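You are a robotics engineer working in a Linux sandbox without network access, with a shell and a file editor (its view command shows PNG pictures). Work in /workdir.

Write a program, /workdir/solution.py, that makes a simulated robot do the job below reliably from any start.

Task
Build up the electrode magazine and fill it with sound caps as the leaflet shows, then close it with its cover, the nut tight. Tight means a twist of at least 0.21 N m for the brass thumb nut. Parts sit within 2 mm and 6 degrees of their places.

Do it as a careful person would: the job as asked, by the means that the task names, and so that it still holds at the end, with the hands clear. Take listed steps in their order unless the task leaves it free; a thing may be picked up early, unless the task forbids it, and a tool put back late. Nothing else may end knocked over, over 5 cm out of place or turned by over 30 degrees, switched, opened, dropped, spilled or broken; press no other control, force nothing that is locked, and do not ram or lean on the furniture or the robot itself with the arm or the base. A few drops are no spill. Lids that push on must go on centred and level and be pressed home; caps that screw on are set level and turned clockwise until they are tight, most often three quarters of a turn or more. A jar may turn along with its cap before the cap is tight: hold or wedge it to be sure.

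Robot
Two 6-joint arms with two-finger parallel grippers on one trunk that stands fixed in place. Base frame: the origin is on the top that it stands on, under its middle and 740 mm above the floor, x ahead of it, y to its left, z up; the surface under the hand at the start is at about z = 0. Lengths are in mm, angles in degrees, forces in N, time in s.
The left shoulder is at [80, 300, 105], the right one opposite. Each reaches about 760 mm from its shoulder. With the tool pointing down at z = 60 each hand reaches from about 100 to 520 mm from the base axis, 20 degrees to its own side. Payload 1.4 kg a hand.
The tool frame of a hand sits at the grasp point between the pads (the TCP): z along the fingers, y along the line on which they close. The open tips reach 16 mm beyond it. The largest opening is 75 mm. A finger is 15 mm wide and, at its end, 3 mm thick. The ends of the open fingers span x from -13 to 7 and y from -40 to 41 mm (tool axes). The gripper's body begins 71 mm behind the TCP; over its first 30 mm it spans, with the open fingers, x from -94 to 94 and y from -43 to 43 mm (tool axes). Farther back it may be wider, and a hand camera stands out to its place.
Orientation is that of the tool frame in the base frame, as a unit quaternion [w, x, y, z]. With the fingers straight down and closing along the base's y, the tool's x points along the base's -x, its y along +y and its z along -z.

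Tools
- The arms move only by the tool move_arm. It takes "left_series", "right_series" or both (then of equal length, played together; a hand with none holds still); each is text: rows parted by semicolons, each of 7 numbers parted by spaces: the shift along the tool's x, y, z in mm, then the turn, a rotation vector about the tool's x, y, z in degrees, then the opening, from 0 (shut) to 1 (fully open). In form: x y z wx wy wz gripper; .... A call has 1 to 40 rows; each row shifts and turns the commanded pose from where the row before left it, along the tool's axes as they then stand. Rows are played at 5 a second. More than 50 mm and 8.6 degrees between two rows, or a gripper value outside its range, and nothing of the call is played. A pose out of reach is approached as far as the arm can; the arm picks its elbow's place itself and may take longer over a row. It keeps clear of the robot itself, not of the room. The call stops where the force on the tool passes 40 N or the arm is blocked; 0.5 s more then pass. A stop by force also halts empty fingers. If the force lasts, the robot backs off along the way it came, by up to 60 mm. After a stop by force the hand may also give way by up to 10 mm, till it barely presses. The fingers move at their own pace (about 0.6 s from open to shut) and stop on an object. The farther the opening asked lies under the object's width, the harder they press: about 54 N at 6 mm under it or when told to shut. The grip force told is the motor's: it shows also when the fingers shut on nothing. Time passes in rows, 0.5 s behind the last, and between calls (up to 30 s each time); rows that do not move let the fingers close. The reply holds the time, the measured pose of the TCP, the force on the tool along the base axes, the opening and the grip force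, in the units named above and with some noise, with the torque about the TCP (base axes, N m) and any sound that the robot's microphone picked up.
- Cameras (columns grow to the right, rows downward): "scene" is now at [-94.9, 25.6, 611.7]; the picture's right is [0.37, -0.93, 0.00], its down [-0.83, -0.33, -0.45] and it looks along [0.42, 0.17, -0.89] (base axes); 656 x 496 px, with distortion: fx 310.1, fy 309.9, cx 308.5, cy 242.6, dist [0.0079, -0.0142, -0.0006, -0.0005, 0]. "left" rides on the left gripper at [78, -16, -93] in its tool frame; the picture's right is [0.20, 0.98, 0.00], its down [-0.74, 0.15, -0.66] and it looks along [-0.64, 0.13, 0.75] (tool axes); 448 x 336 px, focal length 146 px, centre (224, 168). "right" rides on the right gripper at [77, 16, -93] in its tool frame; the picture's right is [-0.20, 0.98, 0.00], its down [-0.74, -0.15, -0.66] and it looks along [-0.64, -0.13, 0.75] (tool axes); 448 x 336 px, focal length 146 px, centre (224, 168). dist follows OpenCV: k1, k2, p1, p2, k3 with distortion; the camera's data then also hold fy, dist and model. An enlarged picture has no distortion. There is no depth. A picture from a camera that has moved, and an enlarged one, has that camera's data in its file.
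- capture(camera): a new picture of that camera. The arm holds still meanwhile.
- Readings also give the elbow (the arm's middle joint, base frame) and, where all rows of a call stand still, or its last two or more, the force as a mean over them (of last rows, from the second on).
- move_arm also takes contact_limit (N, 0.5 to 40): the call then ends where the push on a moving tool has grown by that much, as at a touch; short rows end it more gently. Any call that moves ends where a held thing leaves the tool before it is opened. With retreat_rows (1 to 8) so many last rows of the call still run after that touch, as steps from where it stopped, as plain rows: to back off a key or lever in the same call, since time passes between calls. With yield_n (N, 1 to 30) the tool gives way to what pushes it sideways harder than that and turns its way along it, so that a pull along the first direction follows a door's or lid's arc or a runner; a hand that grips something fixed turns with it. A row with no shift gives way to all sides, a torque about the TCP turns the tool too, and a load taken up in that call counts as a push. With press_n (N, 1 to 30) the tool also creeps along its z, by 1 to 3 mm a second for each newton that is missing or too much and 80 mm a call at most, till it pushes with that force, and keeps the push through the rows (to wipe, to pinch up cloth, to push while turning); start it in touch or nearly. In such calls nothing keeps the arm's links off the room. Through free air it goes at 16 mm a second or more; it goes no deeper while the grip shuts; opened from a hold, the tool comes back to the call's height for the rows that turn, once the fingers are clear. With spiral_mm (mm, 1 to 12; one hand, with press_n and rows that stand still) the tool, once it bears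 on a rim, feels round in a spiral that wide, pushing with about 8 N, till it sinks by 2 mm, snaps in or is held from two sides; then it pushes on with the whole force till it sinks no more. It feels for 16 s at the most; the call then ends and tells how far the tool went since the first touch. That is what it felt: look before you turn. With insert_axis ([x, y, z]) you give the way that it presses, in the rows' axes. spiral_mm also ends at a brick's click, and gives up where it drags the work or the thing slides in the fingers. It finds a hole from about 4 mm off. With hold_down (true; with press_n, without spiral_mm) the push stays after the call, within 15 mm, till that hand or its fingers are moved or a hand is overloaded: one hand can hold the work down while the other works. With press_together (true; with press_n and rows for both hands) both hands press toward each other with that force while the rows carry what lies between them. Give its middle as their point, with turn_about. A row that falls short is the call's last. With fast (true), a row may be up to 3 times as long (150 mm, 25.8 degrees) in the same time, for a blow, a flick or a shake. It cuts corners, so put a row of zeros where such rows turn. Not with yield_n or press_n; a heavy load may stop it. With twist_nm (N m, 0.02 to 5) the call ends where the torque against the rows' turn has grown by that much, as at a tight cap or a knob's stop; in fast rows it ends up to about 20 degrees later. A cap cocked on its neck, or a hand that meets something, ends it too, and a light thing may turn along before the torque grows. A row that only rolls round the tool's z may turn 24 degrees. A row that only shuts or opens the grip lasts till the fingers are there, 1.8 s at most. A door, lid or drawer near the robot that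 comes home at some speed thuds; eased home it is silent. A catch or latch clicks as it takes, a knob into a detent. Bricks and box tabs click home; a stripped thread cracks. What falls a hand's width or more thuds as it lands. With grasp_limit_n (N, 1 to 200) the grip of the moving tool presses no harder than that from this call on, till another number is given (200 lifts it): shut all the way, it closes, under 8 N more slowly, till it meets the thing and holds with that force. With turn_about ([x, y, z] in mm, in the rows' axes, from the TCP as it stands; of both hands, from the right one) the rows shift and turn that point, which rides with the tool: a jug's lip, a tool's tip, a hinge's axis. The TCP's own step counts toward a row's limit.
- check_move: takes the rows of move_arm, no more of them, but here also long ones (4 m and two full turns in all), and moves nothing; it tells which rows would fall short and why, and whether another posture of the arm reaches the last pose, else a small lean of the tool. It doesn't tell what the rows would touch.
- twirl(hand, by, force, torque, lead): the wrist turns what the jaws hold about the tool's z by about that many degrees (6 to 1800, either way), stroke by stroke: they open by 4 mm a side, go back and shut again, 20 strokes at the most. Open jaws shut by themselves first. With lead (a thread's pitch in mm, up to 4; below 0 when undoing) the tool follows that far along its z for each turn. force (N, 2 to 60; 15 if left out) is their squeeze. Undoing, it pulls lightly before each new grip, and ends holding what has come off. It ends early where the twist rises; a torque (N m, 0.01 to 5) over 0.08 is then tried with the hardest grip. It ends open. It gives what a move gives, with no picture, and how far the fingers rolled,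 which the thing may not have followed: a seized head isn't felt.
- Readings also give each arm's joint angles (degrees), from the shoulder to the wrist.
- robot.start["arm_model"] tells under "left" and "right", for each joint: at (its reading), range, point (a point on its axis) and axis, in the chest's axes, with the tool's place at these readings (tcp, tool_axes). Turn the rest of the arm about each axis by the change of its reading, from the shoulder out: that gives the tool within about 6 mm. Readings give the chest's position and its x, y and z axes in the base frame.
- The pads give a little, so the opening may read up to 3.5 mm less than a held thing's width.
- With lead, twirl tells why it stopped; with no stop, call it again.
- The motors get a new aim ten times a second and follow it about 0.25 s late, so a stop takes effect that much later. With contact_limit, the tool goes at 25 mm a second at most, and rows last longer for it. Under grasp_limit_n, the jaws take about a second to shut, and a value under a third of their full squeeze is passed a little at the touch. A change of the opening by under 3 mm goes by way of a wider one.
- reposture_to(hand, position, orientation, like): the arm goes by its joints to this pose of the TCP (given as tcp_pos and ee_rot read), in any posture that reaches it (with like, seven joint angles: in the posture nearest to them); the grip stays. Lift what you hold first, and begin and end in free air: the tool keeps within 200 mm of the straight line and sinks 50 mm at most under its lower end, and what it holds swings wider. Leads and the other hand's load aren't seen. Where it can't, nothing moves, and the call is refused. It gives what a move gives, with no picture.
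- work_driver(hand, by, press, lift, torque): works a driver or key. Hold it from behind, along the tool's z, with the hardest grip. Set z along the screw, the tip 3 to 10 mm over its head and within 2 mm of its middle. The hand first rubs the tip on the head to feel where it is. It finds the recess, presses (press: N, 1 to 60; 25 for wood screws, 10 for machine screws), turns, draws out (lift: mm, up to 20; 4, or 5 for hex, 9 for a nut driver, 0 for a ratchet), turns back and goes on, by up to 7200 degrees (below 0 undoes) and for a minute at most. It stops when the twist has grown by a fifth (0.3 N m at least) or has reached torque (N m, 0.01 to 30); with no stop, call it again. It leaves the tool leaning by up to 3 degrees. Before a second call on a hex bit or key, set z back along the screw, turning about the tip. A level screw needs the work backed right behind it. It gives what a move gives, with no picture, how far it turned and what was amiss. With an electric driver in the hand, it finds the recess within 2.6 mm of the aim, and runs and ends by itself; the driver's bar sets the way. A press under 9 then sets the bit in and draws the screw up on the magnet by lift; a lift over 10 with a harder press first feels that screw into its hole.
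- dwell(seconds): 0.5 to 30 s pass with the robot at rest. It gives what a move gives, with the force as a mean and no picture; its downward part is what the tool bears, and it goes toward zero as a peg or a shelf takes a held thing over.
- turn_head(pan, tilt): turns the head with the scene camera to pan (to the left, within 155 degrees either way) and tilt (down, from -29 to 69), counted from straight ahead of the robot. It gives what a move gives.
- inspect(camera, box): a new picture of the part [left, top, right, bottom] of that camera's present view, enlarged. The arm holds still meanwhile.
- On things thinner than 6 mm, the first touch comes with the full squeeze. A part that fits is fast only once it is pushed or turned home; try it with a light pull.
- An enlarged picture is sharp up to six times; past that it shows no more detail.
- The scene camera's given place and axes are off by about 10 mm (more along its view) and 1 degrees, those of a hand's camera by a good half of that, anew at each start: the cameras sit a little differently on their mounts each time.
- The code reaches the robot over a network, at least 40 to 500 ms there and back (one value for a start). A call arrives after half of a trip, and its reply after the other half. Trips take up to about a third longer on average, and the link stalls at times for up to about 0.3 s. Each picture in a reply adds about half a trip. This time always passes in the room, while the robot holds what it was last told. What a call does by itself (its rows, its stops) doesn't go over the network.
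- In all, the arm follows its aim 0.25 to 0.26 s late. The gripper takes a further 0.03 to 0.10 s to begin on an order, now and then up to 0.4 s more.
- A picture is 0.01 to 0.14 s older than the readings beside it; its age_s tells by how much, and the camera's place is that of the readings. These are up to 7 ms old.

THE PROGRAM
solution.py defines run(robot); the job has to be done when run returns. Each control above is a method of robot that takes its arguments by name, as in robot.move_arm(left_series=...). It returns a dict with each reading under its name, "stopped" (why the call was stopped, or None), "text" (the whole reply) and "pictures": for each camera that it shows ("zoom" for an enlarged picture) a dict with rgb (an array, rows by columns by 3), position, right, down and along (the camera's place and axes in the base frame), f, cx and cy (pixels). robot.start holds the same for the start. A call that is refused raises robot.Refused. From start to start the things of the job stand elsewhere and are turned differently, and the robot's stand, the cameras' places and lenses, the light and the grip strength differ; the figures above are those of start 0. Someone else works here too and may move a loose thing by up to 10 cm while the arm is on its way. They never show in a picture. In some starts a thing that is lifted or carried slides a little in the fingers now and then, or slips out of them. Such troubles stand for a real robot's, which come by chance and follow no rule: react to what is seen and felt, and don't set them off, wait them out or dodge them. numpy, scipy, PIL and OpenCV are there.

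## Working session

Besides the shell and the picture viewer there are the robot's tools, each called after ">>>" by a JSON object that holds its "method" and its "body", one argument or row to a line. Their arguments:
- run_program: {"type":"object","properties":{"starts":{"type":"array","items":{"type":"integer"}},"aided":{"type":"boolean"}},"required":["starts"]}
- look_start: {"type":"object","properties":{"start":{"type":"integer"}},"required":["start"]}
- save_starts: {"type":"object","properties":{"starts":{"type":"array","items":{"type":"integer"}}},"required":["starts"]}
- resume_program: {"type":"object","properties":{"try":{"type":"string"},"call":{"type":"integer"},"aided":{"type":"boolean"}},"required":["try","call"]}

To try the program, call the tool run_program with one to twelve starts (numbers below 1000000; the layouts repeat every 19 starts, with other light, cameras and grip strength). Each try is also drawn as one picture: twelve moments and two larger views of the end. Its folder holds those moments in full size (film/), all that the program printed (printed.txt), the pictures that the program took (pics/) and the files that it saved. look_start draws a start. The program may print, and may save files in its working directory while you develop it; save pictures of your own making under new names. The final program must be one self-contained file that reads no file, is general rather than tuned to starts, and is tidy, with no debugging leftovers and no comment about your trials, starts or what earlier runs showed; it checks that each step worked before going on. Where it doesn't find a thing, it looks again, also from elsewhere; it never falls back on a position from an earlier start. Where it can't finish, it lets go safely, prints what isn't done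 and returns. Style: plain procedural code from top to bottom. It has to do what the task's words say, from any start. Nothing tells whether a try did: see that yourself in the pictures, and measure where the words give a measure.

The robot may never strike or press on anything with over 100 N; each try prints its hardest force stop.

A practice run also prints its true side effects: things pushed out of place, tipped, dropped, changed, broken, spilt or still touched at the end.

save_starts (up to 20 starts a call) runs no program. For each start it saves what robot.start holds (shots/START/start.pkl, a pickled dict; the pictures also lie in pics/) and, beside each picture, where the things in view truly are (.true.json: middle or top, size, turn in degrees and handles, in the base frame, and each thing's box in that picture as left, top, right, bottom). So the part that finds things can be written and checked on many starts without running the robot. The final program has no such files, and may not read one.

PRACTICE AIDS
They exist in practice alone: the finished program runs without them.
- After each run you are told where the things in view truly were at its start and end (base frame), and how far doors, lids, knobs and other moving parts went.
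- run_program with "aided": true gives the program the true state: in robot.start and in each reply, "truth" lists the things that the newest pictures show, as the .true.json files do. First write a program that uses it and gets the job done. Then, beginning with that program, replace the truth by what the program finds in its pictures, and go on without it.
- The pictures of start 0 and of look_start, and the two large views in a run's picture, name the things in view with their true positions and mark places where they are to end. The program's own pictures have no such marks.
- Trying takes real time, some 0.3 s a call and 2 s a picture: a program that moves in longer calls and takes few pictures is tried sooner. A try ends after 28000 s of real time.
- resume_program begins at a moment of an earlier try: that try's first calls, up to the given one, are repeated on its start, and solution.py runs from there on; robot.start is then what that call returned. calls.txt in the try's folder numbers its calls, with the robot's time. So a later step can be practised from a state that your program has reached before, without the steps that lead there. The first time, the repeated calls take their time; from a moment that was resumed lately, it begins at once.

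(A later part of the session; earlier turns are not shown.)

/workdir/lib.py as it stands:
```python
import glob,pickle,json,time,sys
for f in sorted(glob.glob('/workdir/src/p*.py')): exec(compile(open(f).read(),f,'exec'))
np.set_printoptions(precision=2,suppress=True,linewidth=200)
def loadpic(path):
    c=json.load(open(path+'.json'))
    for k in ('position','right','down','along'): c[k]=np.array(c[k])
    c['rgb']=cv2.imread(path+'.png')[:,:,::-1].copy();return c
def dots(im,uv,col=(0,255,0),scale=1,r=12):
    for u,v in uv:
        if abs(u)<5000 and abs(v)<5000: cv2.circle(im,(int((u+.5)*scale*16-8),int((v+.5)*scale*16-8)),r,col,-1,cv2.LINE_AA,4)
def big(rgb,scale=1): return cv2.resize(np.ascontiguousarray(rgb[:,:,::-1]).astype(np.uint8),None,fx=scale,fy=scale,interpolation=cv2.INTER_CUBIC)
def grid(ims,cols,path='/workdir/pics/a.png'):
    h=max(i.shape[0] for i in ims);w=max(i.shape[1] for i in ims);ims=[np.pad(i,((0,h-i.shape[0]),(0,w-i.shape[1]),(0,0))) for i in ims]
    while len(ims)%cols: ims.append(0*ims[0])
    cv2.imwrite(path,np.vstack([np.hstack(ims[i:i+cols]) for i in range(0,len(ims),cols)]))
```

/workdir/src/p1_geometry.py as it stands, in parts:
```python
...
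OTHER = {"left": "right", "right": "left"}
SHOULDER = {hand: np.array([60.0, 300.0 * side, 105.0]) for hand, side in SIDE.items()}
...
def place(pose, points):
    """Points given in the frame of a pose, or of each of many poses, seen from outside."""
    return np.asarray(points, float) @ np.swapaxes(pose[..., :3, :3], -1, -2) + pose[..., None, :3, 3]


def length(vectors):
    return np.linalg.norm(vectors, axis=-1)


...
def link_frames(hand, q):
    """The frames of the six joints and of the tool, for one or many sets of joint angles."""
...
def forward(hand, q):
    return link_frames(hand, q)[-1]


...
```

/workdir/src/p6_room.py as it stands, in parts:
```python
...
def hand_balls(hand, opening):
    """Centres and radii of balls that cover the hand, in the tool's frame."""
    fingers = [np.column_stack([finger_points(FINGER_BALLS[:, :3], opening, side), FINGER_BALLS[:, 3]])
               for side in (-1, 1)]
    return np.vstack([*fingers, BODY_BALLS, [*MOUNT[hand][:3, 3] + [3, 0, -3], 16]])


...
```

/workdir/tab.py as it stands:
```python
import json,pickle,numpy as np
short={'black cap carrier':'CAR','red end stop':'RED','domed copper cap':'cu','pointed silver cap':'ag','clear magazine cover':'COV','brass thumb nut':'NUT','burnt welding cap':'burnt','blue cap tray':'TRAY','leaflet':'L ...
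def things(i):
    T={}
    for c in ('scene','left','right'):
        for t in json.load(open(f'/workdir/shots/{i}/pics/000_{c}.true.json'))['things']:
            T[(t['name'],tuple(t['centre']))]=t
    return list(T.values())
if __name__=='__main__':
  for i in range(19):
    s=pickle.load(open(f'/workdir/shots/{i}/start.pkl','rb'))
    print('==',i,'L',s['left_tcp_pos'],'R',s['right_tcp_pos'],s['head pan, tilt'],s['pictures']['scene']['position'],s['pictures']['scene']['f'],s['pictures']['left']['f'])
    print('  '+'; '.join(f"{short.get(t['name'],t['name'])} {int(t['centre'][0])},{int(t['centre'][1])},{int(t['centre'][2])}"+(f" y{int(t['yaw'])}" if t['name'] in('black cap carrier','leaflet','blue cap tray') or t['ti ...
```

View /workdir/start0/pics/000_scene.png

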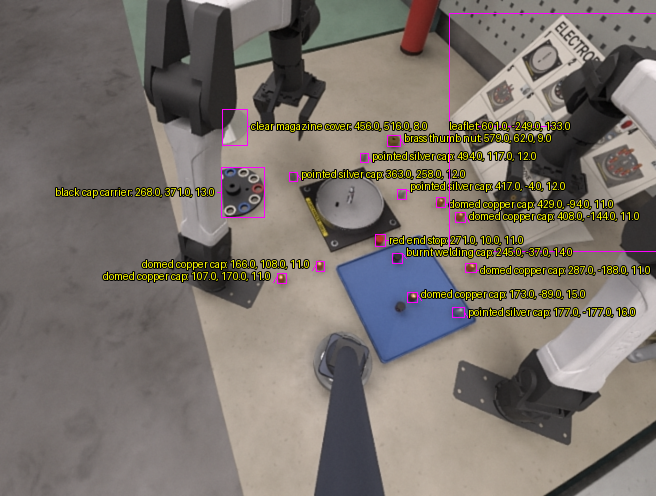

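```bash
cd /workdir; ls runs/027_start12 runs/027_start12/film runs/028_start* | head -60; python3 tab.py 12 2>/dev/null | head -30
```

```text
runs/027_start12:
calls.txt
film
film.png
log.txt
pics
printed.txt
rec.pkl
solution.py

runs/027_start12/film:
00_0s.png
01_34s.png
02_69s.png
03_103s.png
04_128s.png
05_162s.png
06_229s.png
07_292s.png
08_377s.png
09_471s.png
10_645s.png
11_722s.png

runs/028_start0:
calls.txt
film
film.png
guard.pkl
log.txt
pics
printed.txt
rec.pkl
solution.py

runs/028_start10:
calls.txt
film
film.png
log.txt
pics
printed.txt
rec.pkl
solution.py

runs/028_start2:
calls.txt
film
film.png
guard.pkl
log.txt
pics
printed.txt
rec.pkl
solution.py

runs/028_start29:
calls.txt
film
film.png
== 0 L [396.2, 291.8, 116.6] R [390.3, -219.1, 122.8] [21.5, 63.0] [-94.9  25.6 611.7] 310.1 146.3
  CAR 268,371,13 y29; NUT 579,62,9; burnt 245,-37,14; COV 456,516,8; cu 287,-188,11; cu 107,170,11; cu 408,-144,11; cu 429,-94,11; cu 173,-89,15; cu 166,108,11; LEAF 601,-249,133 y-149; ag 177,-177,16; ag 417,-4,12; ag 363,258,12; ag 494,117,12; RED 271,10,11
== 1 L [400.0, 291.9, 112.7] R [400.8, -292.5, 122.0] [-7.7, 54.8] [-79.8 -10.9 622.5] 288.4 146.3
  CAR 241,49,13 y-177; TRAY 275,-425,5 y-90; NUT 150,-258,9; burnt 299,-353,14; burnt 251,-449,14; COV 317,264,8; cu 117,-147,11; cu 474,-221,11; cu 344,-595,11; cu 436,-306,11; cu 425,-208,11; cu 413,-258,11; ag 207,-603,12; ag 299,-588,12; ag 184,-303,8 y-168 TILT90; RED 394,-143,11
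== 2 L [399.3, 291.9, 115.7] R [187.7, -628.7, 116.1] [-16.9, 55.6] [-83.5 -23.2 621.4] 348.1 146.3
  CAR 179,-5,13 y3; TRAY 325,-475,5 y-90; NUT 393,-93,9; burnt 301,-499,14; COV 269,183,8; cu 470,-399,11; cu 472,-356,11; cu 391,-492,15; cu 510,-457,11; cu 281,-647,11; cu 334,-460,15; ag 198,-126,12; ag 385,-629,12; ag 460,-573,12; ag 449,-206,12; RED 161,-404,11
== 3 L [398.5, 292.8, 114.7] R [187.5, -629.2, 116.0] [-11.0, 61.1] [-88.6 -13.9 614.1] 309.0 146.3
  CAR 228,52,13 y-48; TRAY 279,-441,5 y-89; NUT 474,-241,9; burnt 255,-465,14; COV 339,268,8; cu 64,-123,11; cu 412,-266,11; cu 211,-400,15; cu 426,-327,11; cu 223,-586,11; cu 165,-303,11; ag 305,-526,16; ag 191,-442,16; ag 418,-188,12; ag 463,-513,12; RED 118,-160,11
== 4 L [400.6, 292.3, 117.2] R [184.0, -525.3, 122.9] [-8.8, 58.8] [-85.1 -11.6 617. ] 356.2 146.3
  CAR 154,-177,13 y-53; NUT 547,-29,9; COV 271,182,8; cu 768,-151,11; cu 512,-109,11; cu 546,-301,15; cu 235,-273,11; cu 277,-210,11; cu 325,-322,11; LEAF 654,219,133 y-45; ag 652,-79,12; ag 680,-453,12; ag 527,-483,12; ag 280,-264,12; RED 543,-406,15; vacuum flask 375,530,127
== 5 L [399.4, 292.8, 114.7] R [187.2, -628.9, 116.5] [-15.4, 65.7] [-96.4 -17.5 608.5] 289.1 146.3
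  CAR 168,-23,13 y-68; TRAY 305,-479,5 y-82; NUT 471,9,9; burnt 284,-507,14; burnt 319,-405,14; COV 292,218,8; cu 183,-209,11; cu 326,-550,15; cu 483,-376,11; cu 256,-470,15; cu 504,-133,11; ag 248,-398,16; ag 445,-434,12; ag 184,-658,12; ag 429,-319,12; RED 488,-274,11
== 6 L [400.2, 292.2, 114.7] R [400.3, -292.0, 122.4] [0.4, 60.3] [-8.410e+01  5.000e-01  6.113e+02] 344.5 146.3
  CAR 154,-169,13 y-7; TRAY 566,-318,5 y-45; NUT 564,-66,9; burnt 532,-250,14; COV 142,145,8; cu 614,-107,11; cu 315,-336,11; cu 425,-421,11; cu 650,-161,11; cu 511,-383,15; cu 473,-40,11; ag 484,-88,12; ag 384,-304,12; ag 538,-323,16; ag 668,-346,16; RED 684,-238,11
== 7 L [399.9, 292.9, 114.9] R [398.5, -292.8, 122.5] [2.7, 56.9] [-81.8   3.7 619.6] 329.0 146.3
  CAR 113,148,13 y-132; TRAY 566,-318,5 y-45; NUT 520,-5,9; burnt 532,-250,14; COV 360,109,8; cu 266,-342,11; cu 498,-92,11; cu 707,-422,11; cu 231,-148,11; cu 536,-382,15; cu 363,-300,11; ag 646,-167,12; ag 457,-266,12 y30 TILT66; ag 287,-65,12; ag 623,-349,16; RED 555,-108,11
== 8 L [400.2, 292.2, 106.4] R [400.6, -293.1, 122.7] [-20.7, 61.8] [-92.8 -25.4 613.3] 338.5 146.3
  CAR 195,8,13 y4; TRAY 337,-489,5 y-86; NUT 507,-107,9; burnt 356,-416,14; burnt 314,-515,14; COV 452,173,8; cu 474,-193,11; cu 499,-248,11; cu 155,-453,11; cu 210,-277,11; cu 363,-556,15; ag 396,-452,16; ag 159,-558,12; ag 314,-117,12; ag 458,-362,8 y-54 TILT90; RED 439,-196,11
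== 9 L [399.4, 292.4, 117.3] R [308.4, -293.0, 124.7] [10.5, 54.9] [-80.5  14.7 622.4] 315.4 146.3
  CAR 536,278,13 y-123; TRAY 212,-35,5 y-135; NUT 418,21,9; COV 754,378,8; cu 183,195,11; cu 544,113,11; cu 464,-43,11; cu 392,-63,11; cu 219,237,11; cu 260,91,8 y-32 TILT90; hand brush 297,-524,39; ag 167,-98,16; ag 123,-141,12; ag 99,131,12; ag 339,-126,12; RED 136,178,11
== 10 L [398.4, 292.8, 114.7] R [400.9, -292.0, 122.4] [10.7, 55.0] [-80.6  15.1 622.3] 364.7 146.3
  CAR 357,370,13 y37; NUT 495,234,9; burnt 280,-2,14; COV 745,452,8; cu 72,-151,11; cu 438,43,11; cu 204,-129,15; cu 554,99,11; cu 401,-120,11; cu 484,71,11; hand brush 297,-524,39; ag 232,259,12; ag 296,277,12; ag 332,27,12; ag 192,42,16; RED 378,5,11
== 11 L [399.3, 292.6, 111.3] R [400.1, -292.3, 127.0] [25.9, 54.8] [-87.2  35.4 622.5] 353.6 146.3
  CAR 414,357,13 y42; NUT 596,90,9; COV 629,413,8; cu 280,210,11; cu 445,8,11; cu 414,-68,11; cu 104,50,11; cu 259,261,11; cu 519,9,11; hand brush 297,-524,39; LEAF 652,-80,133 y-128; ag 127,170,12; ag 250,111,12; ag 187,69,16; ag 380,-103,12; RED 455,-54,11
== 12 L [400.2, 291.6, 115.5] R [398.5, -293.3, 122.8] [9.4, 59.6] [-86.2  12.1 616. ] 340.0 146.3
  CAR 604,200,13 y-20; NUT 264,255,9; burnt 302,-2,14; COV 711,391,8; cu 467,69,8 y-138 TILT90; cu 311,-212,11; cu 178,250,11; cu 235,215,11; cu 182,156,11; cu 238,-164,15; hand brush 297,-524,39; ag -19,-78,12; ag 252,-53,16; ag 511,-25,12; ag 407,-73,12; RED 497,72,11
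== 13 L [398.5, 292.9, 114.6] R [399.1, -292.9, 122.1] [-9.5, 60.7] [-87.9 -12.1 614.5] 336.2 146.3
  CAR 139,-34,13 y-175; TRAY 319,-495,5 y-90; NUT 436,27,9; burnt 344,-423,14; burnt 295,-519,14; COV 232,203,8; cu 492,-364,11; cu 468,-228,11; cu 296,-677,11; cu 293,-423,15; cu 435,-349,11; cu 484,-278,11; LEAF 648,-143,133 y-96; ag 326,-585,16; ag 229,-523,16; ag 483,-325,12
== 14 L [399.2, 292.1, 117.3] R [307.2, -293.5, 124.9] [5.1, 59.3] [-85.1   6.6 616.4] 357.3 146.3
  CAR 377,326,13 y53; TRAY 177,-71,5 y-135; NUT 365,-45,9; burnt 245,-37,14; COV 672,332,8; cu 172,-169,15; cu 309,-207,11; cu 285,-258,11; cu 267,-195,11; cu 12,-146,11; cu 153,-13,15; ag 142,104,12; ag 461,178,12; ag 239,27,12; ag 502,94,12; RED 315,-133,11
```

```bash
cd /workdir; python3 -c "
import cv2,numpy as np
ims=[cv2.imread('runs/027_start12/film/'+f) for f in ('00_0s.png','06_229s.png')]
print(ims[0].shape)
cv2.imwrite('pics/a.png',np.hstack(ims))"; python3 tab.py | tail -8
```

```text
(400, 640, 3)
== 15 L [399.6, 291.2, 115.5] R [400.3, -291.4, 122.6] [8.9, 52.8] [-77.6  12.9 625.4] 313.6 146.3
  CAR 380,367,13 y94; NUT 471,229,9; burnt 245,-37,14; COV 717,379,8; cu 218,-115,15; cu 209,178,11; cu 368,-53,11; cu 433,-92,11; cu 414,-6,11; cu 292,-17,11; hand brush 262,-559,39; ag 262,254,12; ag 336,-98,8 y-143 TILT90; ag 293,-153,12; ag 243,-218,12; RED 147,-144,15
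== 16 L [307.5, 292.2, 127.2] R [399.6, -292.4, 122.5] [-5.3, 60.6] [-87.   -6.8 614.7] 313.9 146.3
  CAR 146,-147,13 y136; TRAY 566,-318,5 y-45; NUT 407,7,9; burnt 532,-250,14; burnt 566,-352,14; COV 238,126,8; cu 567,-82,11; cu 486,-351,15; cu 547,-44,11; cu 478,-514,11; cu 525,-96,11; ag 295,-347,12; ag 419,-281,12; ag 719,-181,12; ag 673,-207,12; RED 413,-369,11
== 17 L [399.2, 292.8, 117.0] R [307.4, -292.8, 124.6] [8.4, 55.2] [-80.4  11.7 622. ] 364.4 146.3
  CAR 520,212,13 y-40; TRAY 177,-71,5 y-135; NUT 452,9,9; burnt 245,-37,14; COV 688,326,8; cu 131,229,11; cu 199,156,11; cu 410,-36,11; cu 311,-26,8 y145 TILT90; cu 382,-81,11; cu 136,-25,15; ag 214,-67,16; ag 178,120,12; ag 224,-129,16; ag 247,-235,12; RED 304,-187,11
== 18 L [398.4, 292.3, 113.5] R [387.9, -217.3, 128.4] [16.3, 55.2] [-82.8  22.7 621.9] 337.4 146.3
  CAR 415,375,13 y-13; NUT 476,30,9; burnt 280,-2,14; COV 621,233,8; cu 277,83,11; cu 327,-32,15; cu 120,1,15; cu 444,-1,11; cu 169,-93,15; cu 460,-78,11; LEAF 587,-227,133 y-153; ag 92,58,12; ag 343,14,12; ag 383,-99,12; ag 316,-130,12; RED 178,18,15
```

View /workdir/pics/a.png

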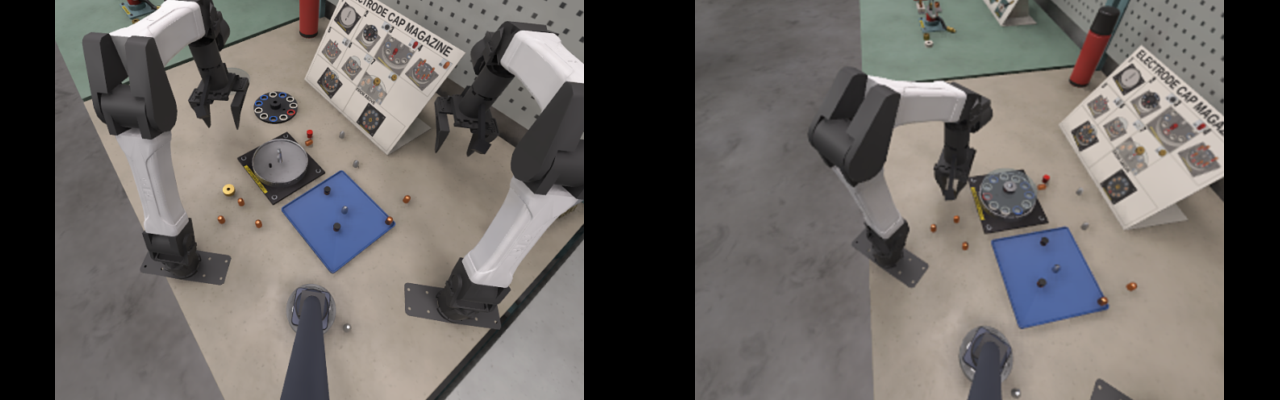

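```bash
cd /workdir; cat > t54.py <<'EOF'
exec(open('/workdir/t53.py').read().split("if __name__")[0])
from scipy.optimize import least_squares
def data(case):
    B=[];F=[]
    for s in S:
        if s['case']!=case: continue
        if s['first'] and s['first']>10:
            B.append((s['hand'],s['opening'],s['path'][s['first']-2:s['first']].mean(0),s['oq']))
        elif not s['first']: F.append((s['hand'],s['opening'],s['path'][-1],s['oq']))
    return B,F
for case in ('mast','own','other'):
    B,F=data(case)
    rows=[]
    for hand,op,q,oq in B:
        b=hand_balls(hand,op);c=place(forward(hand,q),b[:,:3])
        if case=='mast': d=length(c[:,:2]-np.outer(c[:,2],[-0.2,0]))-b[:,3]
        elif case=='other': d=length((c-SHOULDER[OTHER[hand]])[:,:2])-b[:,3]
        else:
            upper=place(np.linalg.inv(link_frames(hand,q)[1]),c)
            fu=np.hypot(length(upper[...,:2]),np.maximum(np.abs(upper[...,2]-132)-132,0))-46-b[:,3]
            fb=np.hypot(length((c-SHOULDER[hand])[...,:2]),np.maximum(c[...,2]-55,0))-66-b[:,3]
            d=np.minimum(fu,fb)
        i=d.argmin()
        grp='finger' if i<70 else 'body' if i<79 else ['wrist','boom1','boom2','cam'][i-79]
        if case=='own': grp+='_u' if fu[i]<fb[i] else '_b'
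        rows.append((grp,d[i],c[i,2]))
    print(case,len(b))
    for g in sorted(set(r[0] for r in rows)):
        v=np.array([r[1:] for r in rows if r[0]==g]);print('  ',g,len(v),np.percentile(v[:,0],[5,25,50,75,95]),'z',np.percentile(v[:,1],[5,50,95]))
EOF
python3 t54.py
```

```text
mast 83
   body 150 [24.   40.7  48.63 56.05 64.62] z [101.69 130.72 163.87]
   boom2 4 [22.5  47.52 59.05 60.96 62.91] z [128.26 147.96 163.74]
   cam 37 [18.26 30.51 36.69 44.   63.11] z [ 92.51 135.06 170.3 ]
   finger 15 [54.73 59.06 64.51 67.82 72.67] z [12.7  30.18 62.74]
own 83
   body_b 7 [-17.05   1.79   7.4   23.1   40.29] z [71.42 75.39 83.44]
   body_u 423 [-6.15  5.01 11.05 27.46 39.62] z [ 95.22 125.99 149.74]
   boom1_u 3 [-16.18 -15.92 -15.59 -11.7   -8.59] z [ 99.94 102.81 107.46]
   boom2_b 4 [-16.3   -8.37  -1.98   9.23  28.73] z [59.46 66.23 68.88]
   boom2_u 19 [-12.53  -5.78  -2.4    6.96  19.29] z [ 98.03 131.38 151.45]
   cam_b 25 [-11.39  -0.71   4.96  12.04  28.77] z [41.7  67.93 86.07]
   cam_u 177 [-11.13  -4.9    0.81   8.75  36.44] z [100.15 140.83 179.16]
   finger_b 17 [-19.42   3.56  14.34  29.75  47.82] z [ 9.69 47.51 60.7 ]
   finger_u 30 [ 4.37 10.78 14.9  28.57 42.07] z [100.49 114.06 125.43]
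other 83
   body 50 [ 34.61  61.13  78.55  92.57 106.23] z [109.15 143.36 176.86]
   cam 7 [ 40.24  61.55  77.95  95.29 100.55] z [ 85.52 153.14 177.62]
   finger 2 [74.41 79.3  85.41 91.52 96.41] z [19.56 24.49 29.43]
```

```bash
cd /workdir; for s in 0 3 17; do echo == $s; grep -n -B2 -A1 "MOVE_ARM" runs/027_start$s/log.txt | cut -c1-330 | head -14; done; cat ev.py; cat lg.sh
```

```text
== 0
167- 462  572.2     look_at_magazine -> sup 0.82 surp 3.89 n 245 [-0.2 -1.3 -0.2 -0.2  0.  -0. ] rel [ 0.5  0.5 70.2] lean 0.18 yaw 81.33 open 30.60 true [336.0, 103.0, 80.0] tilt 0
168- 463  572.2     look_at_held -> sup 0.59 surp 1.61 n 77 [ 0.2  0.6  0.3  0.2 -0.9 -0. ] rel [-0.1  0.8 70.5] lean 0.87 yaw 81.22 open 30.60 true [336.0, 103.0, 80.0] tilt 0
169: 464  574.4     MOVE_ARM ["left hand out of reach, approached as far as the arm can: row 1 (row 1: the arm can't take that pose from this posture; short by 0.0 mm and 3.0 degrees)", "left joints allow a turn about the tool's z of: [10.0, -230.0]"] [[-0.5, -0.1, 0.1], [0.02, 0.03, 0.01]]
170- 466  582.7     turn_hand -> True [-0.05, 0.12, -0.03] q6 -101.50
== 3
230- 324  627.2   run_down -> True
231- 324  627.2   let_go right
232: 325  629.7     MOVE_ARM ["right hand out of reach, approached as far as the arm can: row 1 (row 1: the arm can't take that pose from this posture; short by 0.0 mm and 3.0 degrees)", "right joints allow a turn about the tool's z of: [230.0, -10.0]"] [[-1.2, -1.1, -1.1], [0.0, 0.0, 0.01]]
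233- 327  632.7     move_tool -> True [12 25 45] miss [ 0.1 -0.3  1.4] F [-0.8, 0.6, -4.0]
== 17
155- 215  244.9     look_at_magazine -> sup 0.77 surp 10.54 n 247 [-1.  -0.6 -0.  -0.1  0.2  0. ] rel [ 0.6  0.2 71.3] lean 0.42 yaw 81.12 open 30.50 true [336.0, 103.0, 81.0] tilt 0
156- 216  244.9     look_at_held -> sup 0.60 surp 0.28 n 81 [ 0.4  0.  -0.4  0.2 -0.6  0. ] rel [ 0.6  0.4 71.3] lean 0.90 yaw 81.13 open 30.50 true [336.0, 103.0, 81.0] tilt 0
157: 217  246.7     MOVE_ARM ["left hand out of reach, approached as far as the arm can: row 1 (row 1: the arm can't take that pose from this posture; short by 0.0 mm and 3.0 degrees)", "left joints allow a turn about the tool's z of: [10.0, -230.0]"] [[0.2, 0.5, -0.4], [-0.01, 0.0, 0.0]]
158- 219  255.1     turn_hand -> True [-0.03, 0.13, -0.08] q6 -103.20
--
164- 225  272.7     look_at_magazine -> sup 0.79 surp 2.68 n 243 [-0.3 -0.9  0.2 -0.1  0.1 -0. ] rel [ 1.1 -0.3 70.6] lean 0.26 yaw 80.83 open 30.70 true [336.0, 103.0, 80.0] tilt 0
165- 226  272.7     look_at_held -> sup 0.60 surp 1.87 n 80 [ 0.9  0.6 -0.1  0.1 -1.5 -0. ] rel [ 0.7  0.7 70.5] lean 1.28 yaw 80.77 open 30.70 true [336.0, 103.0, 80.0] tilt 0
166: 227  274.4     MOVE_ARM ["left hand out of reach, approached as far as the arm can: row 1 (row 1: the arm can't take that pose from this posture; short by 0.0 mm and 3.0 degrees)", "left joints allow a turn about the tool's z of: [10.0, -230.0]"] [[-0.2, -0.6, -0.7], [0.01, -0.02, 0.02]]
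167- 229  282.6     turn_hand -> True [-0.02, 0.18, -0.08] q6 -103.19
--
173- 237  303.1     look_at_magazine -> sup 0.80 surp 1.66 n 242 [-0.2 -0.7 -0.  -0.1  0.1  0. ] rel [ 1.   0.1 69.6] lean 0.36 yaw 80.57 open 31.00 true [336.0, 103.0, 79.0] tilt 0
174- 238  303.1     look_at_held -> sup 0.62 surp 1.32 n 81 [ 0.8  0.5  0.   0.1 -1.6 -0. ] rel [ 0.7  0.7 69.8] lean 1.33 yaw 80.53 open 31.00 true [336.0, 103.0, 79.0] tilt 0
175: 239  304.9     MOVE_ARM ["left hand out of reach, approached as far as the arm can: row 1 (row 1: the arm can't take that pose from this posture; short by 0.0 mm and 3.0 degrees)", "left joints allow a turn about the tool's z of: [10.0, -230.0]"] [[1.2, -0.3, 0.3], [-0.02, -0.03, 0.0]]
176- 241  313.1     turn_hand -> True [-0.02, 0.15, -0.07] q6 -103.39
import sys,re,glob,collections
# ev.py RUNNO [starts] : one-line story of each try
for d in sorted(glob.glob(f'/workdir/runs/{sys.argv[1]}_start*'),key=lambda d:int(d.split('start')[-1])):
    if len(sys.argv)>2 and d.split('start')[-1] not in sys.argv[2:]: continue
    out=[];kind='';tries=0
    for l in open(d+'/log.txt'):
        w=l.split()
        if len(w)<3 or not w[0].isdigit(): 
            if 'Error' in l: out.append(l.strip()[:100])
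            continue
        n,e=w[0],' '.join(w[2:])
        if e.startswith('plan_grasp'): 
            kind=w[4][:3] if w[4]!='carrier' else 'CAR';tries=0
            if e.endswith('none'): out.append(f'NOPLAN-{kind}')
        elif e=='survey': out.append(f'SURVEY@{n}')
        elif e.startswith('pick ->') and 'held' not in e: out.append(f'{w[-1]}-{kind}@{n}')
        elif e.startswith('line_up ->'):
            tries+=1
            if 'False' in e: out.append(f'NOLINE@{n}')
        elif e.startswith('put_in ->'): out.append(f'{kind}{"" if tries==1 else "*"+str(tries)+"@"+n}' if 'True' in e else f'NOPUT-{kind}@{n}')
        elif e.startswith('set_down ->'): out.append('r' if 'True' in e else f'NOSET@{n}')
        elif e.startswith('run_down ->'): out.append('NUT='+w[-1])
        elif e.startswith('tighten ->'): out.append('tw'+w[-1])
        elif e.startswith('is_in_ring -> none'): out.append(f'NOTSEEN@{n}')
        elif e.startswith('search_with_hands') and '->' not in e: out.append(f'SWEEP-{w[-1][:3]}@{n}')
        elif e.startswith('REFUSED'): out.append(f'REFUSED@{n}')
        elif e.startswith('start_thread ->'): out.append(f'thread{tries}'+('' if 'True' in e else 'FAIL'))
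        elif e.startswith('STOPPED') and 'torque grew' not in e: out.append(('SLIP' if 'left the tool' in e else 'FORCE' if 'force' in e else 'STOP')+f'-{kind}@{n}')
        elif e.startswith('MOVE_ARM'): out.append(f'REACH@{n}')
        elif e.startswith('SOUND'): out.append(f'SOUND@{n}')
        elif e.startswith('calibrate -> False'): out.append(f'NOCAL@{n}')
        elif e.startswith('NOTE'): out.append('_'.join(w[3:])[:30]+f'@{n}')
        elif e.startswith('END'): out.append(f'END n={n} t={w[1]} wall={w[-1]}')
    s=[];
    for o in out:
        b=o.split('@')[0]
        if s and s[-1][0]==b: s[-1][2]+=1
        else: s.append([b,o,1])
    t=' '.join(o+(f'x{c}' if c>1 else '') for b,o,c in s)
    print(d.split('start')[-1],':',t if len(t)<1100 else t[:800]+' ... '+t[-300:])
#!/bin/bash
# lg.sh RUN first last : compact log
awk -v a=$2 -v b=$3 '$1>=a && $1<=b' /workdir/runs/$1/log.txt | sed 's/sup \([0-9.]*\) surp \([0-9]*\)[.0-9]* n [0-9]* \[[^]]*\]/\1 s\2/; s/look_at_magazine/mag/; s/look_at_held/held/; s/look_at_part/part/; s/ \+/ /g; s/\.0\([],]\)/\1/g; s/ yaw [-0-9.]*//; s/ F \[[^]]*\]//' | cut -c1-${4:-170}
```

```bash
cd /workdir; grep -n "left the tool\|SOUND" runs/02[5-7]_start*/log.txt | cut -c1-220 | head -30; python3 ev.py 026
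```

```text
runs/026_start10/log.txt:26: 156  204.9   STOPPED move_arm stopped in row 7 (left hand): the held thing left the tool; the commanded pose is now the measured one [-0.1, -0.4, 0.1] [0.1, 0.3, -0.2]
runs/027_start12/log.txt:348: 465  694.9     STOPPED move_arm stopped in row 27 (left hand): the held thing left the tool; the commanded pose is now the measured one [-0.1, -0.1, -0.1] [-1.3, 0.0, -0.3]
runs/027_start14/log.txt:365: 445  718.1     STOPPED move_arm stopped in row 31 (left hand): the held thing left the tool; the commanded pose is now the measured one [0.1, 0.8, -0.8] [0.5, -0.8, -0.3]
runs/027_start17/log.txt:56:  93  105.8     STOPPED move_arm stopped in row 10 (left hand): the held thing left the tool; the commanded pose is now the measured one [-0.7, -0.9, -0.6] [0.4, -0.3, 0.2]
runs/027_start3/log.txt:215: 310  609.0     STOPPED move_arm stopped in row 40 (right hand): the held thing left the tool; the commanded pose is now the measured one [0.6, 1.1, 0.0] [1.7, 0.9, 0.8]
1 : SURVEY@4 lost-CAR@84 SURVEY@86 CAR moved-sil@185 NOPLAN-sil sil NOPLAN-sil sil NOPLAN-sil sil NOPLAN-sil SURVEY@270 moved-sil@299 NOPLAN-sil SURVEY@301 lost-sil@331 SURVEY@333 capped@336 END n=336 t=525.9 wall=750.01
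4 : SURVEY@4 CAR sil r silx2 r sil END n=242 t=378.2 wall=571.18
6 : SURVEY@4 CAR silx4 END n=230 t=253.3 wall=447.84
7 : SURVEY@4 r CAR NOPLAN-sil sil NOPLAN-sil sil NOPLAN-sil sil NOPLAN-sil SURVEY@221 r sil END n=289 t=300.7 wall=540.88
8 : SURVEY@4 CAR moved-sil@125 NOPLAN-sil sil NOPLAN-sil sil NOPLAN-sil sil NOPLAN-sil SURVEY@215 moved-sil@242 NOPLAN-sil SURVEY@243 moved-sil@269 NOPLAN-sil SURVEY@270 moved-sil@296 NOPLAN-sil skip_silver@296 END n=297 t=411.8 wall=676.97
9 : SURVEY@4 CAR silx4 END n=234 t=259.6 wall=474.19
10 : SURVEY@4 lost-CAR@84 SURVEY@85 SLIP-CAR@156 lost-CAR@156 SURVEY@158 CAR silx4 END n=368 t=477.3 wall=745.12
12 : SURVEY@4 CAR silx2 lost-sil@188 SURVEY@189 sil NOPLAN-sil SURVEY@282 NOPLAN-sil SURVEY@341 NOPLAN-sil SURVEY@368 capped@396 END n=396 t=396.2 wall=750.73
14 : SURVEY@4 CAR silx2 lost-sil@151 SURVEY@152 silx2 END n=240 t=282.4 wall=495.73
15 : SURVEY@4 CAR r silx2 lost-sil@216 SURVEY@218 sil NOPLAN-sil SURVEY@287 capped@334 END n=334 t=478.3 wall=750.33
17 : SURVEY@4 CAR silx4 END n=200 t=215.6 wall=397.29
18 : SURVEY@4 CAR silx3 NOPLAN-sil SURVEY@205 sil END n=291 t=347.0 wall=590.54
```

```bash
cd /workdir; ./lg.sh 026_start10 70 175 200; echo; ./lg.sh 027_start17 75 110 200; cat runs/026_start10/printed.txt | tail -5
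```

```text
 71 91.4 mag -> 0.64 s0
 74 95.8 mag -> 0.63 s2
 77 99.7 mag -> 0.64 s1
 80 102.8 mag -> 0.67 s1
 80 102.8 calibrate -> True zero [-0. 0.4 -0.3 -2.6 -0.4 -2.9] base [-9.1 2.9 1.2 0.2 -0.6 -0. ] mount [ 1.9 -9.4 9.5 -0.4 0.3 0.3]
 80 102.8 plan_grasp -> carrier [359.2 370.8 12.5] lean 0.00 left tilt 8.00 q [ 15.8 12.9 112.2 58.8 -7.5 -94.6]
 80 102.8 pick left
 84 111.6 part -> none carrier [359.2 370.8 12.5] lean 0.00 true [432, 354, 13] tilt 0
 84 111.6 pick -> lost
 85 120.2 survey
 146 184.8 survey -> True housing [374.4 138.8 0. ] carrier [434 356 13] 1.00; cover [748 454 8] 1.00; copper [ 75 -151 11] 0.82; copper [ 405 -118 11] 0.81; copper [ 207 -128 15] 0.81; copper [557 10
 146 184.8 plan_grasp -> carrier [433.7 355.5 12.5] lean 0.00 left tilt 8.00 q [ 10.5 27.3 92.4 65.6 -7.1 -105.2]
 146 184.8 pick left
 150 196.1 part -> 0.82 s1 carrier [435. 355.7 12.5] lean 0.00 true [432, 354, 13] tilt 0
 151 198.4 move_tool -> True [30 16] miss [ 1.5 -1.6 1. ]
 152 198.4 part -> 0.82 s0 carrier [434.4 355.6 12.5] lean 0.00 true [432, 354, 13] tilt 0
 153 200.6 move_tool -> True [8 0] miss [ 1. 0.7 -0.6]
 154 200.6 part -> 0.81 s0 carrier [434.5 356.3 12.5] lean 0.00 true [432, 354, 13] tilt 0
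 156 204.9 STOPPED move_arm stopped in row 7 (left hand): the held thing left the tool; the commanded pose is now the measured one [-0.1, -0.4, 0.1] [0.1, 0.3, -0.2]
 156 204.9 move_tool -> False [12 45] miss [-0.2 -0.1 2.6]
 156 204.9 pick -> lost
 158 214.2 survey

 75 84.4 mag -> 0.84 s1 rel [ 0.1 0.7 67.8] lean 1.06 open 34.10 true [336, 102, 80] tilt 1
 76 87.2 move_tool -> True [42. 28. 14. 0.] miss [-0.4 0.1 0.8]
 76 87.2 lower -> 0.79
 77 87.2 mag -> 0.68 s0 rel [-0. -0. 24.7] lean 0.18 open 34.10 true [336, 102, 37] tilt 0
 78 87.2 held -> 0.71 s0 rel [ 0. -0. 24.7] lean 0.06 open 34.10 true [336, 102, 37] tilt 0
 78 87.2 put_in -> True
 78 87.2 let_go left
 80 91.1 move_tool -> True [12 25 45] miss [-0.8 1.1 -1. ]
 80 91.1 let_go -> True
 80 91.1 seat_part -> True
 80 91.1 plan_grasp -> cover [687.4 326.4 8. ] lean 0.00 left tilt 42.00 q [ 2.4 61.1 44. 35.2 0.2 -0.7]
 80 91.1 pick left
 84 96.0 part -> 0.63 s1 cover [688.1 323.8 8. ] lean 0.00 true [688, 326, 8] tilt 0
 85 97.8 move_tool -> True [30 16] miss [0.7 2. 5.3]
 86 97.8 part -> 0.59 s0 cover [687.9 325.3 8. ] lean 0.00 true [688, 326, 8] tilt 0
 87 99.5 move_tool -> True [8 0] miss [-1.4 -0.3 -0.9]
 88 99.5 part -> 0.49 s0 cover [687.3 326. 7.9] lean 0.00 true [688, 326, 8] tilt 0
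 90 103.1 move_tool -> True [12 45] miss [ 0.2 0.2 -2.2]
 91 103.1 held -> 0.48 s0 rel [ -96.9 -411.1 43.2] lean 4.34 open 31.70 true [694, 325, 49] tilt 4
 91 103.1 pick -> held
 91 103.1 seat_part left
 91 103.1 set_down left
 93 105.8 STOPPED move_arm stopped in row 10 (left hand): the held thing left the tool; the commanded pose is now the measured one [-0.7, -0.9, -0.6] [0.4, -0.3, 0.2]
 93 105.8 travel -> False
 97 110.3 held -> none rel [ 191.2 -232.6 49.2] lean 0.81 open 0.00 true [609, 388, 8] tilt 0
 98 112.5 move_tool -> True [20. 8. -1.5] miss [2.4 1. 0.5]
 98 112.5 let_go left
 100 115.7 move_tool -> True [12 25 45] miss [0.6 0.1 0.7]
 100 115.7 let_go -> True
 100 115.7 set_down -> True
 100 115.7 seat_part -> True
 100 115.7 plan_grasp -> cover [360. 400. 8.] lean 0.00 left tilt 16.00 q [ 17.8 10.3 117.1 38.8 -0.1 -1.3]
 100 115.7 pick left
 104 119.3 part -> none cover [360. 400. 8.] lean 0.00 true [609, 388, 8] tilt 0
 104 119.3 pick -> lost
 105 125.5 survey
Not done: the nut is not tight.
```

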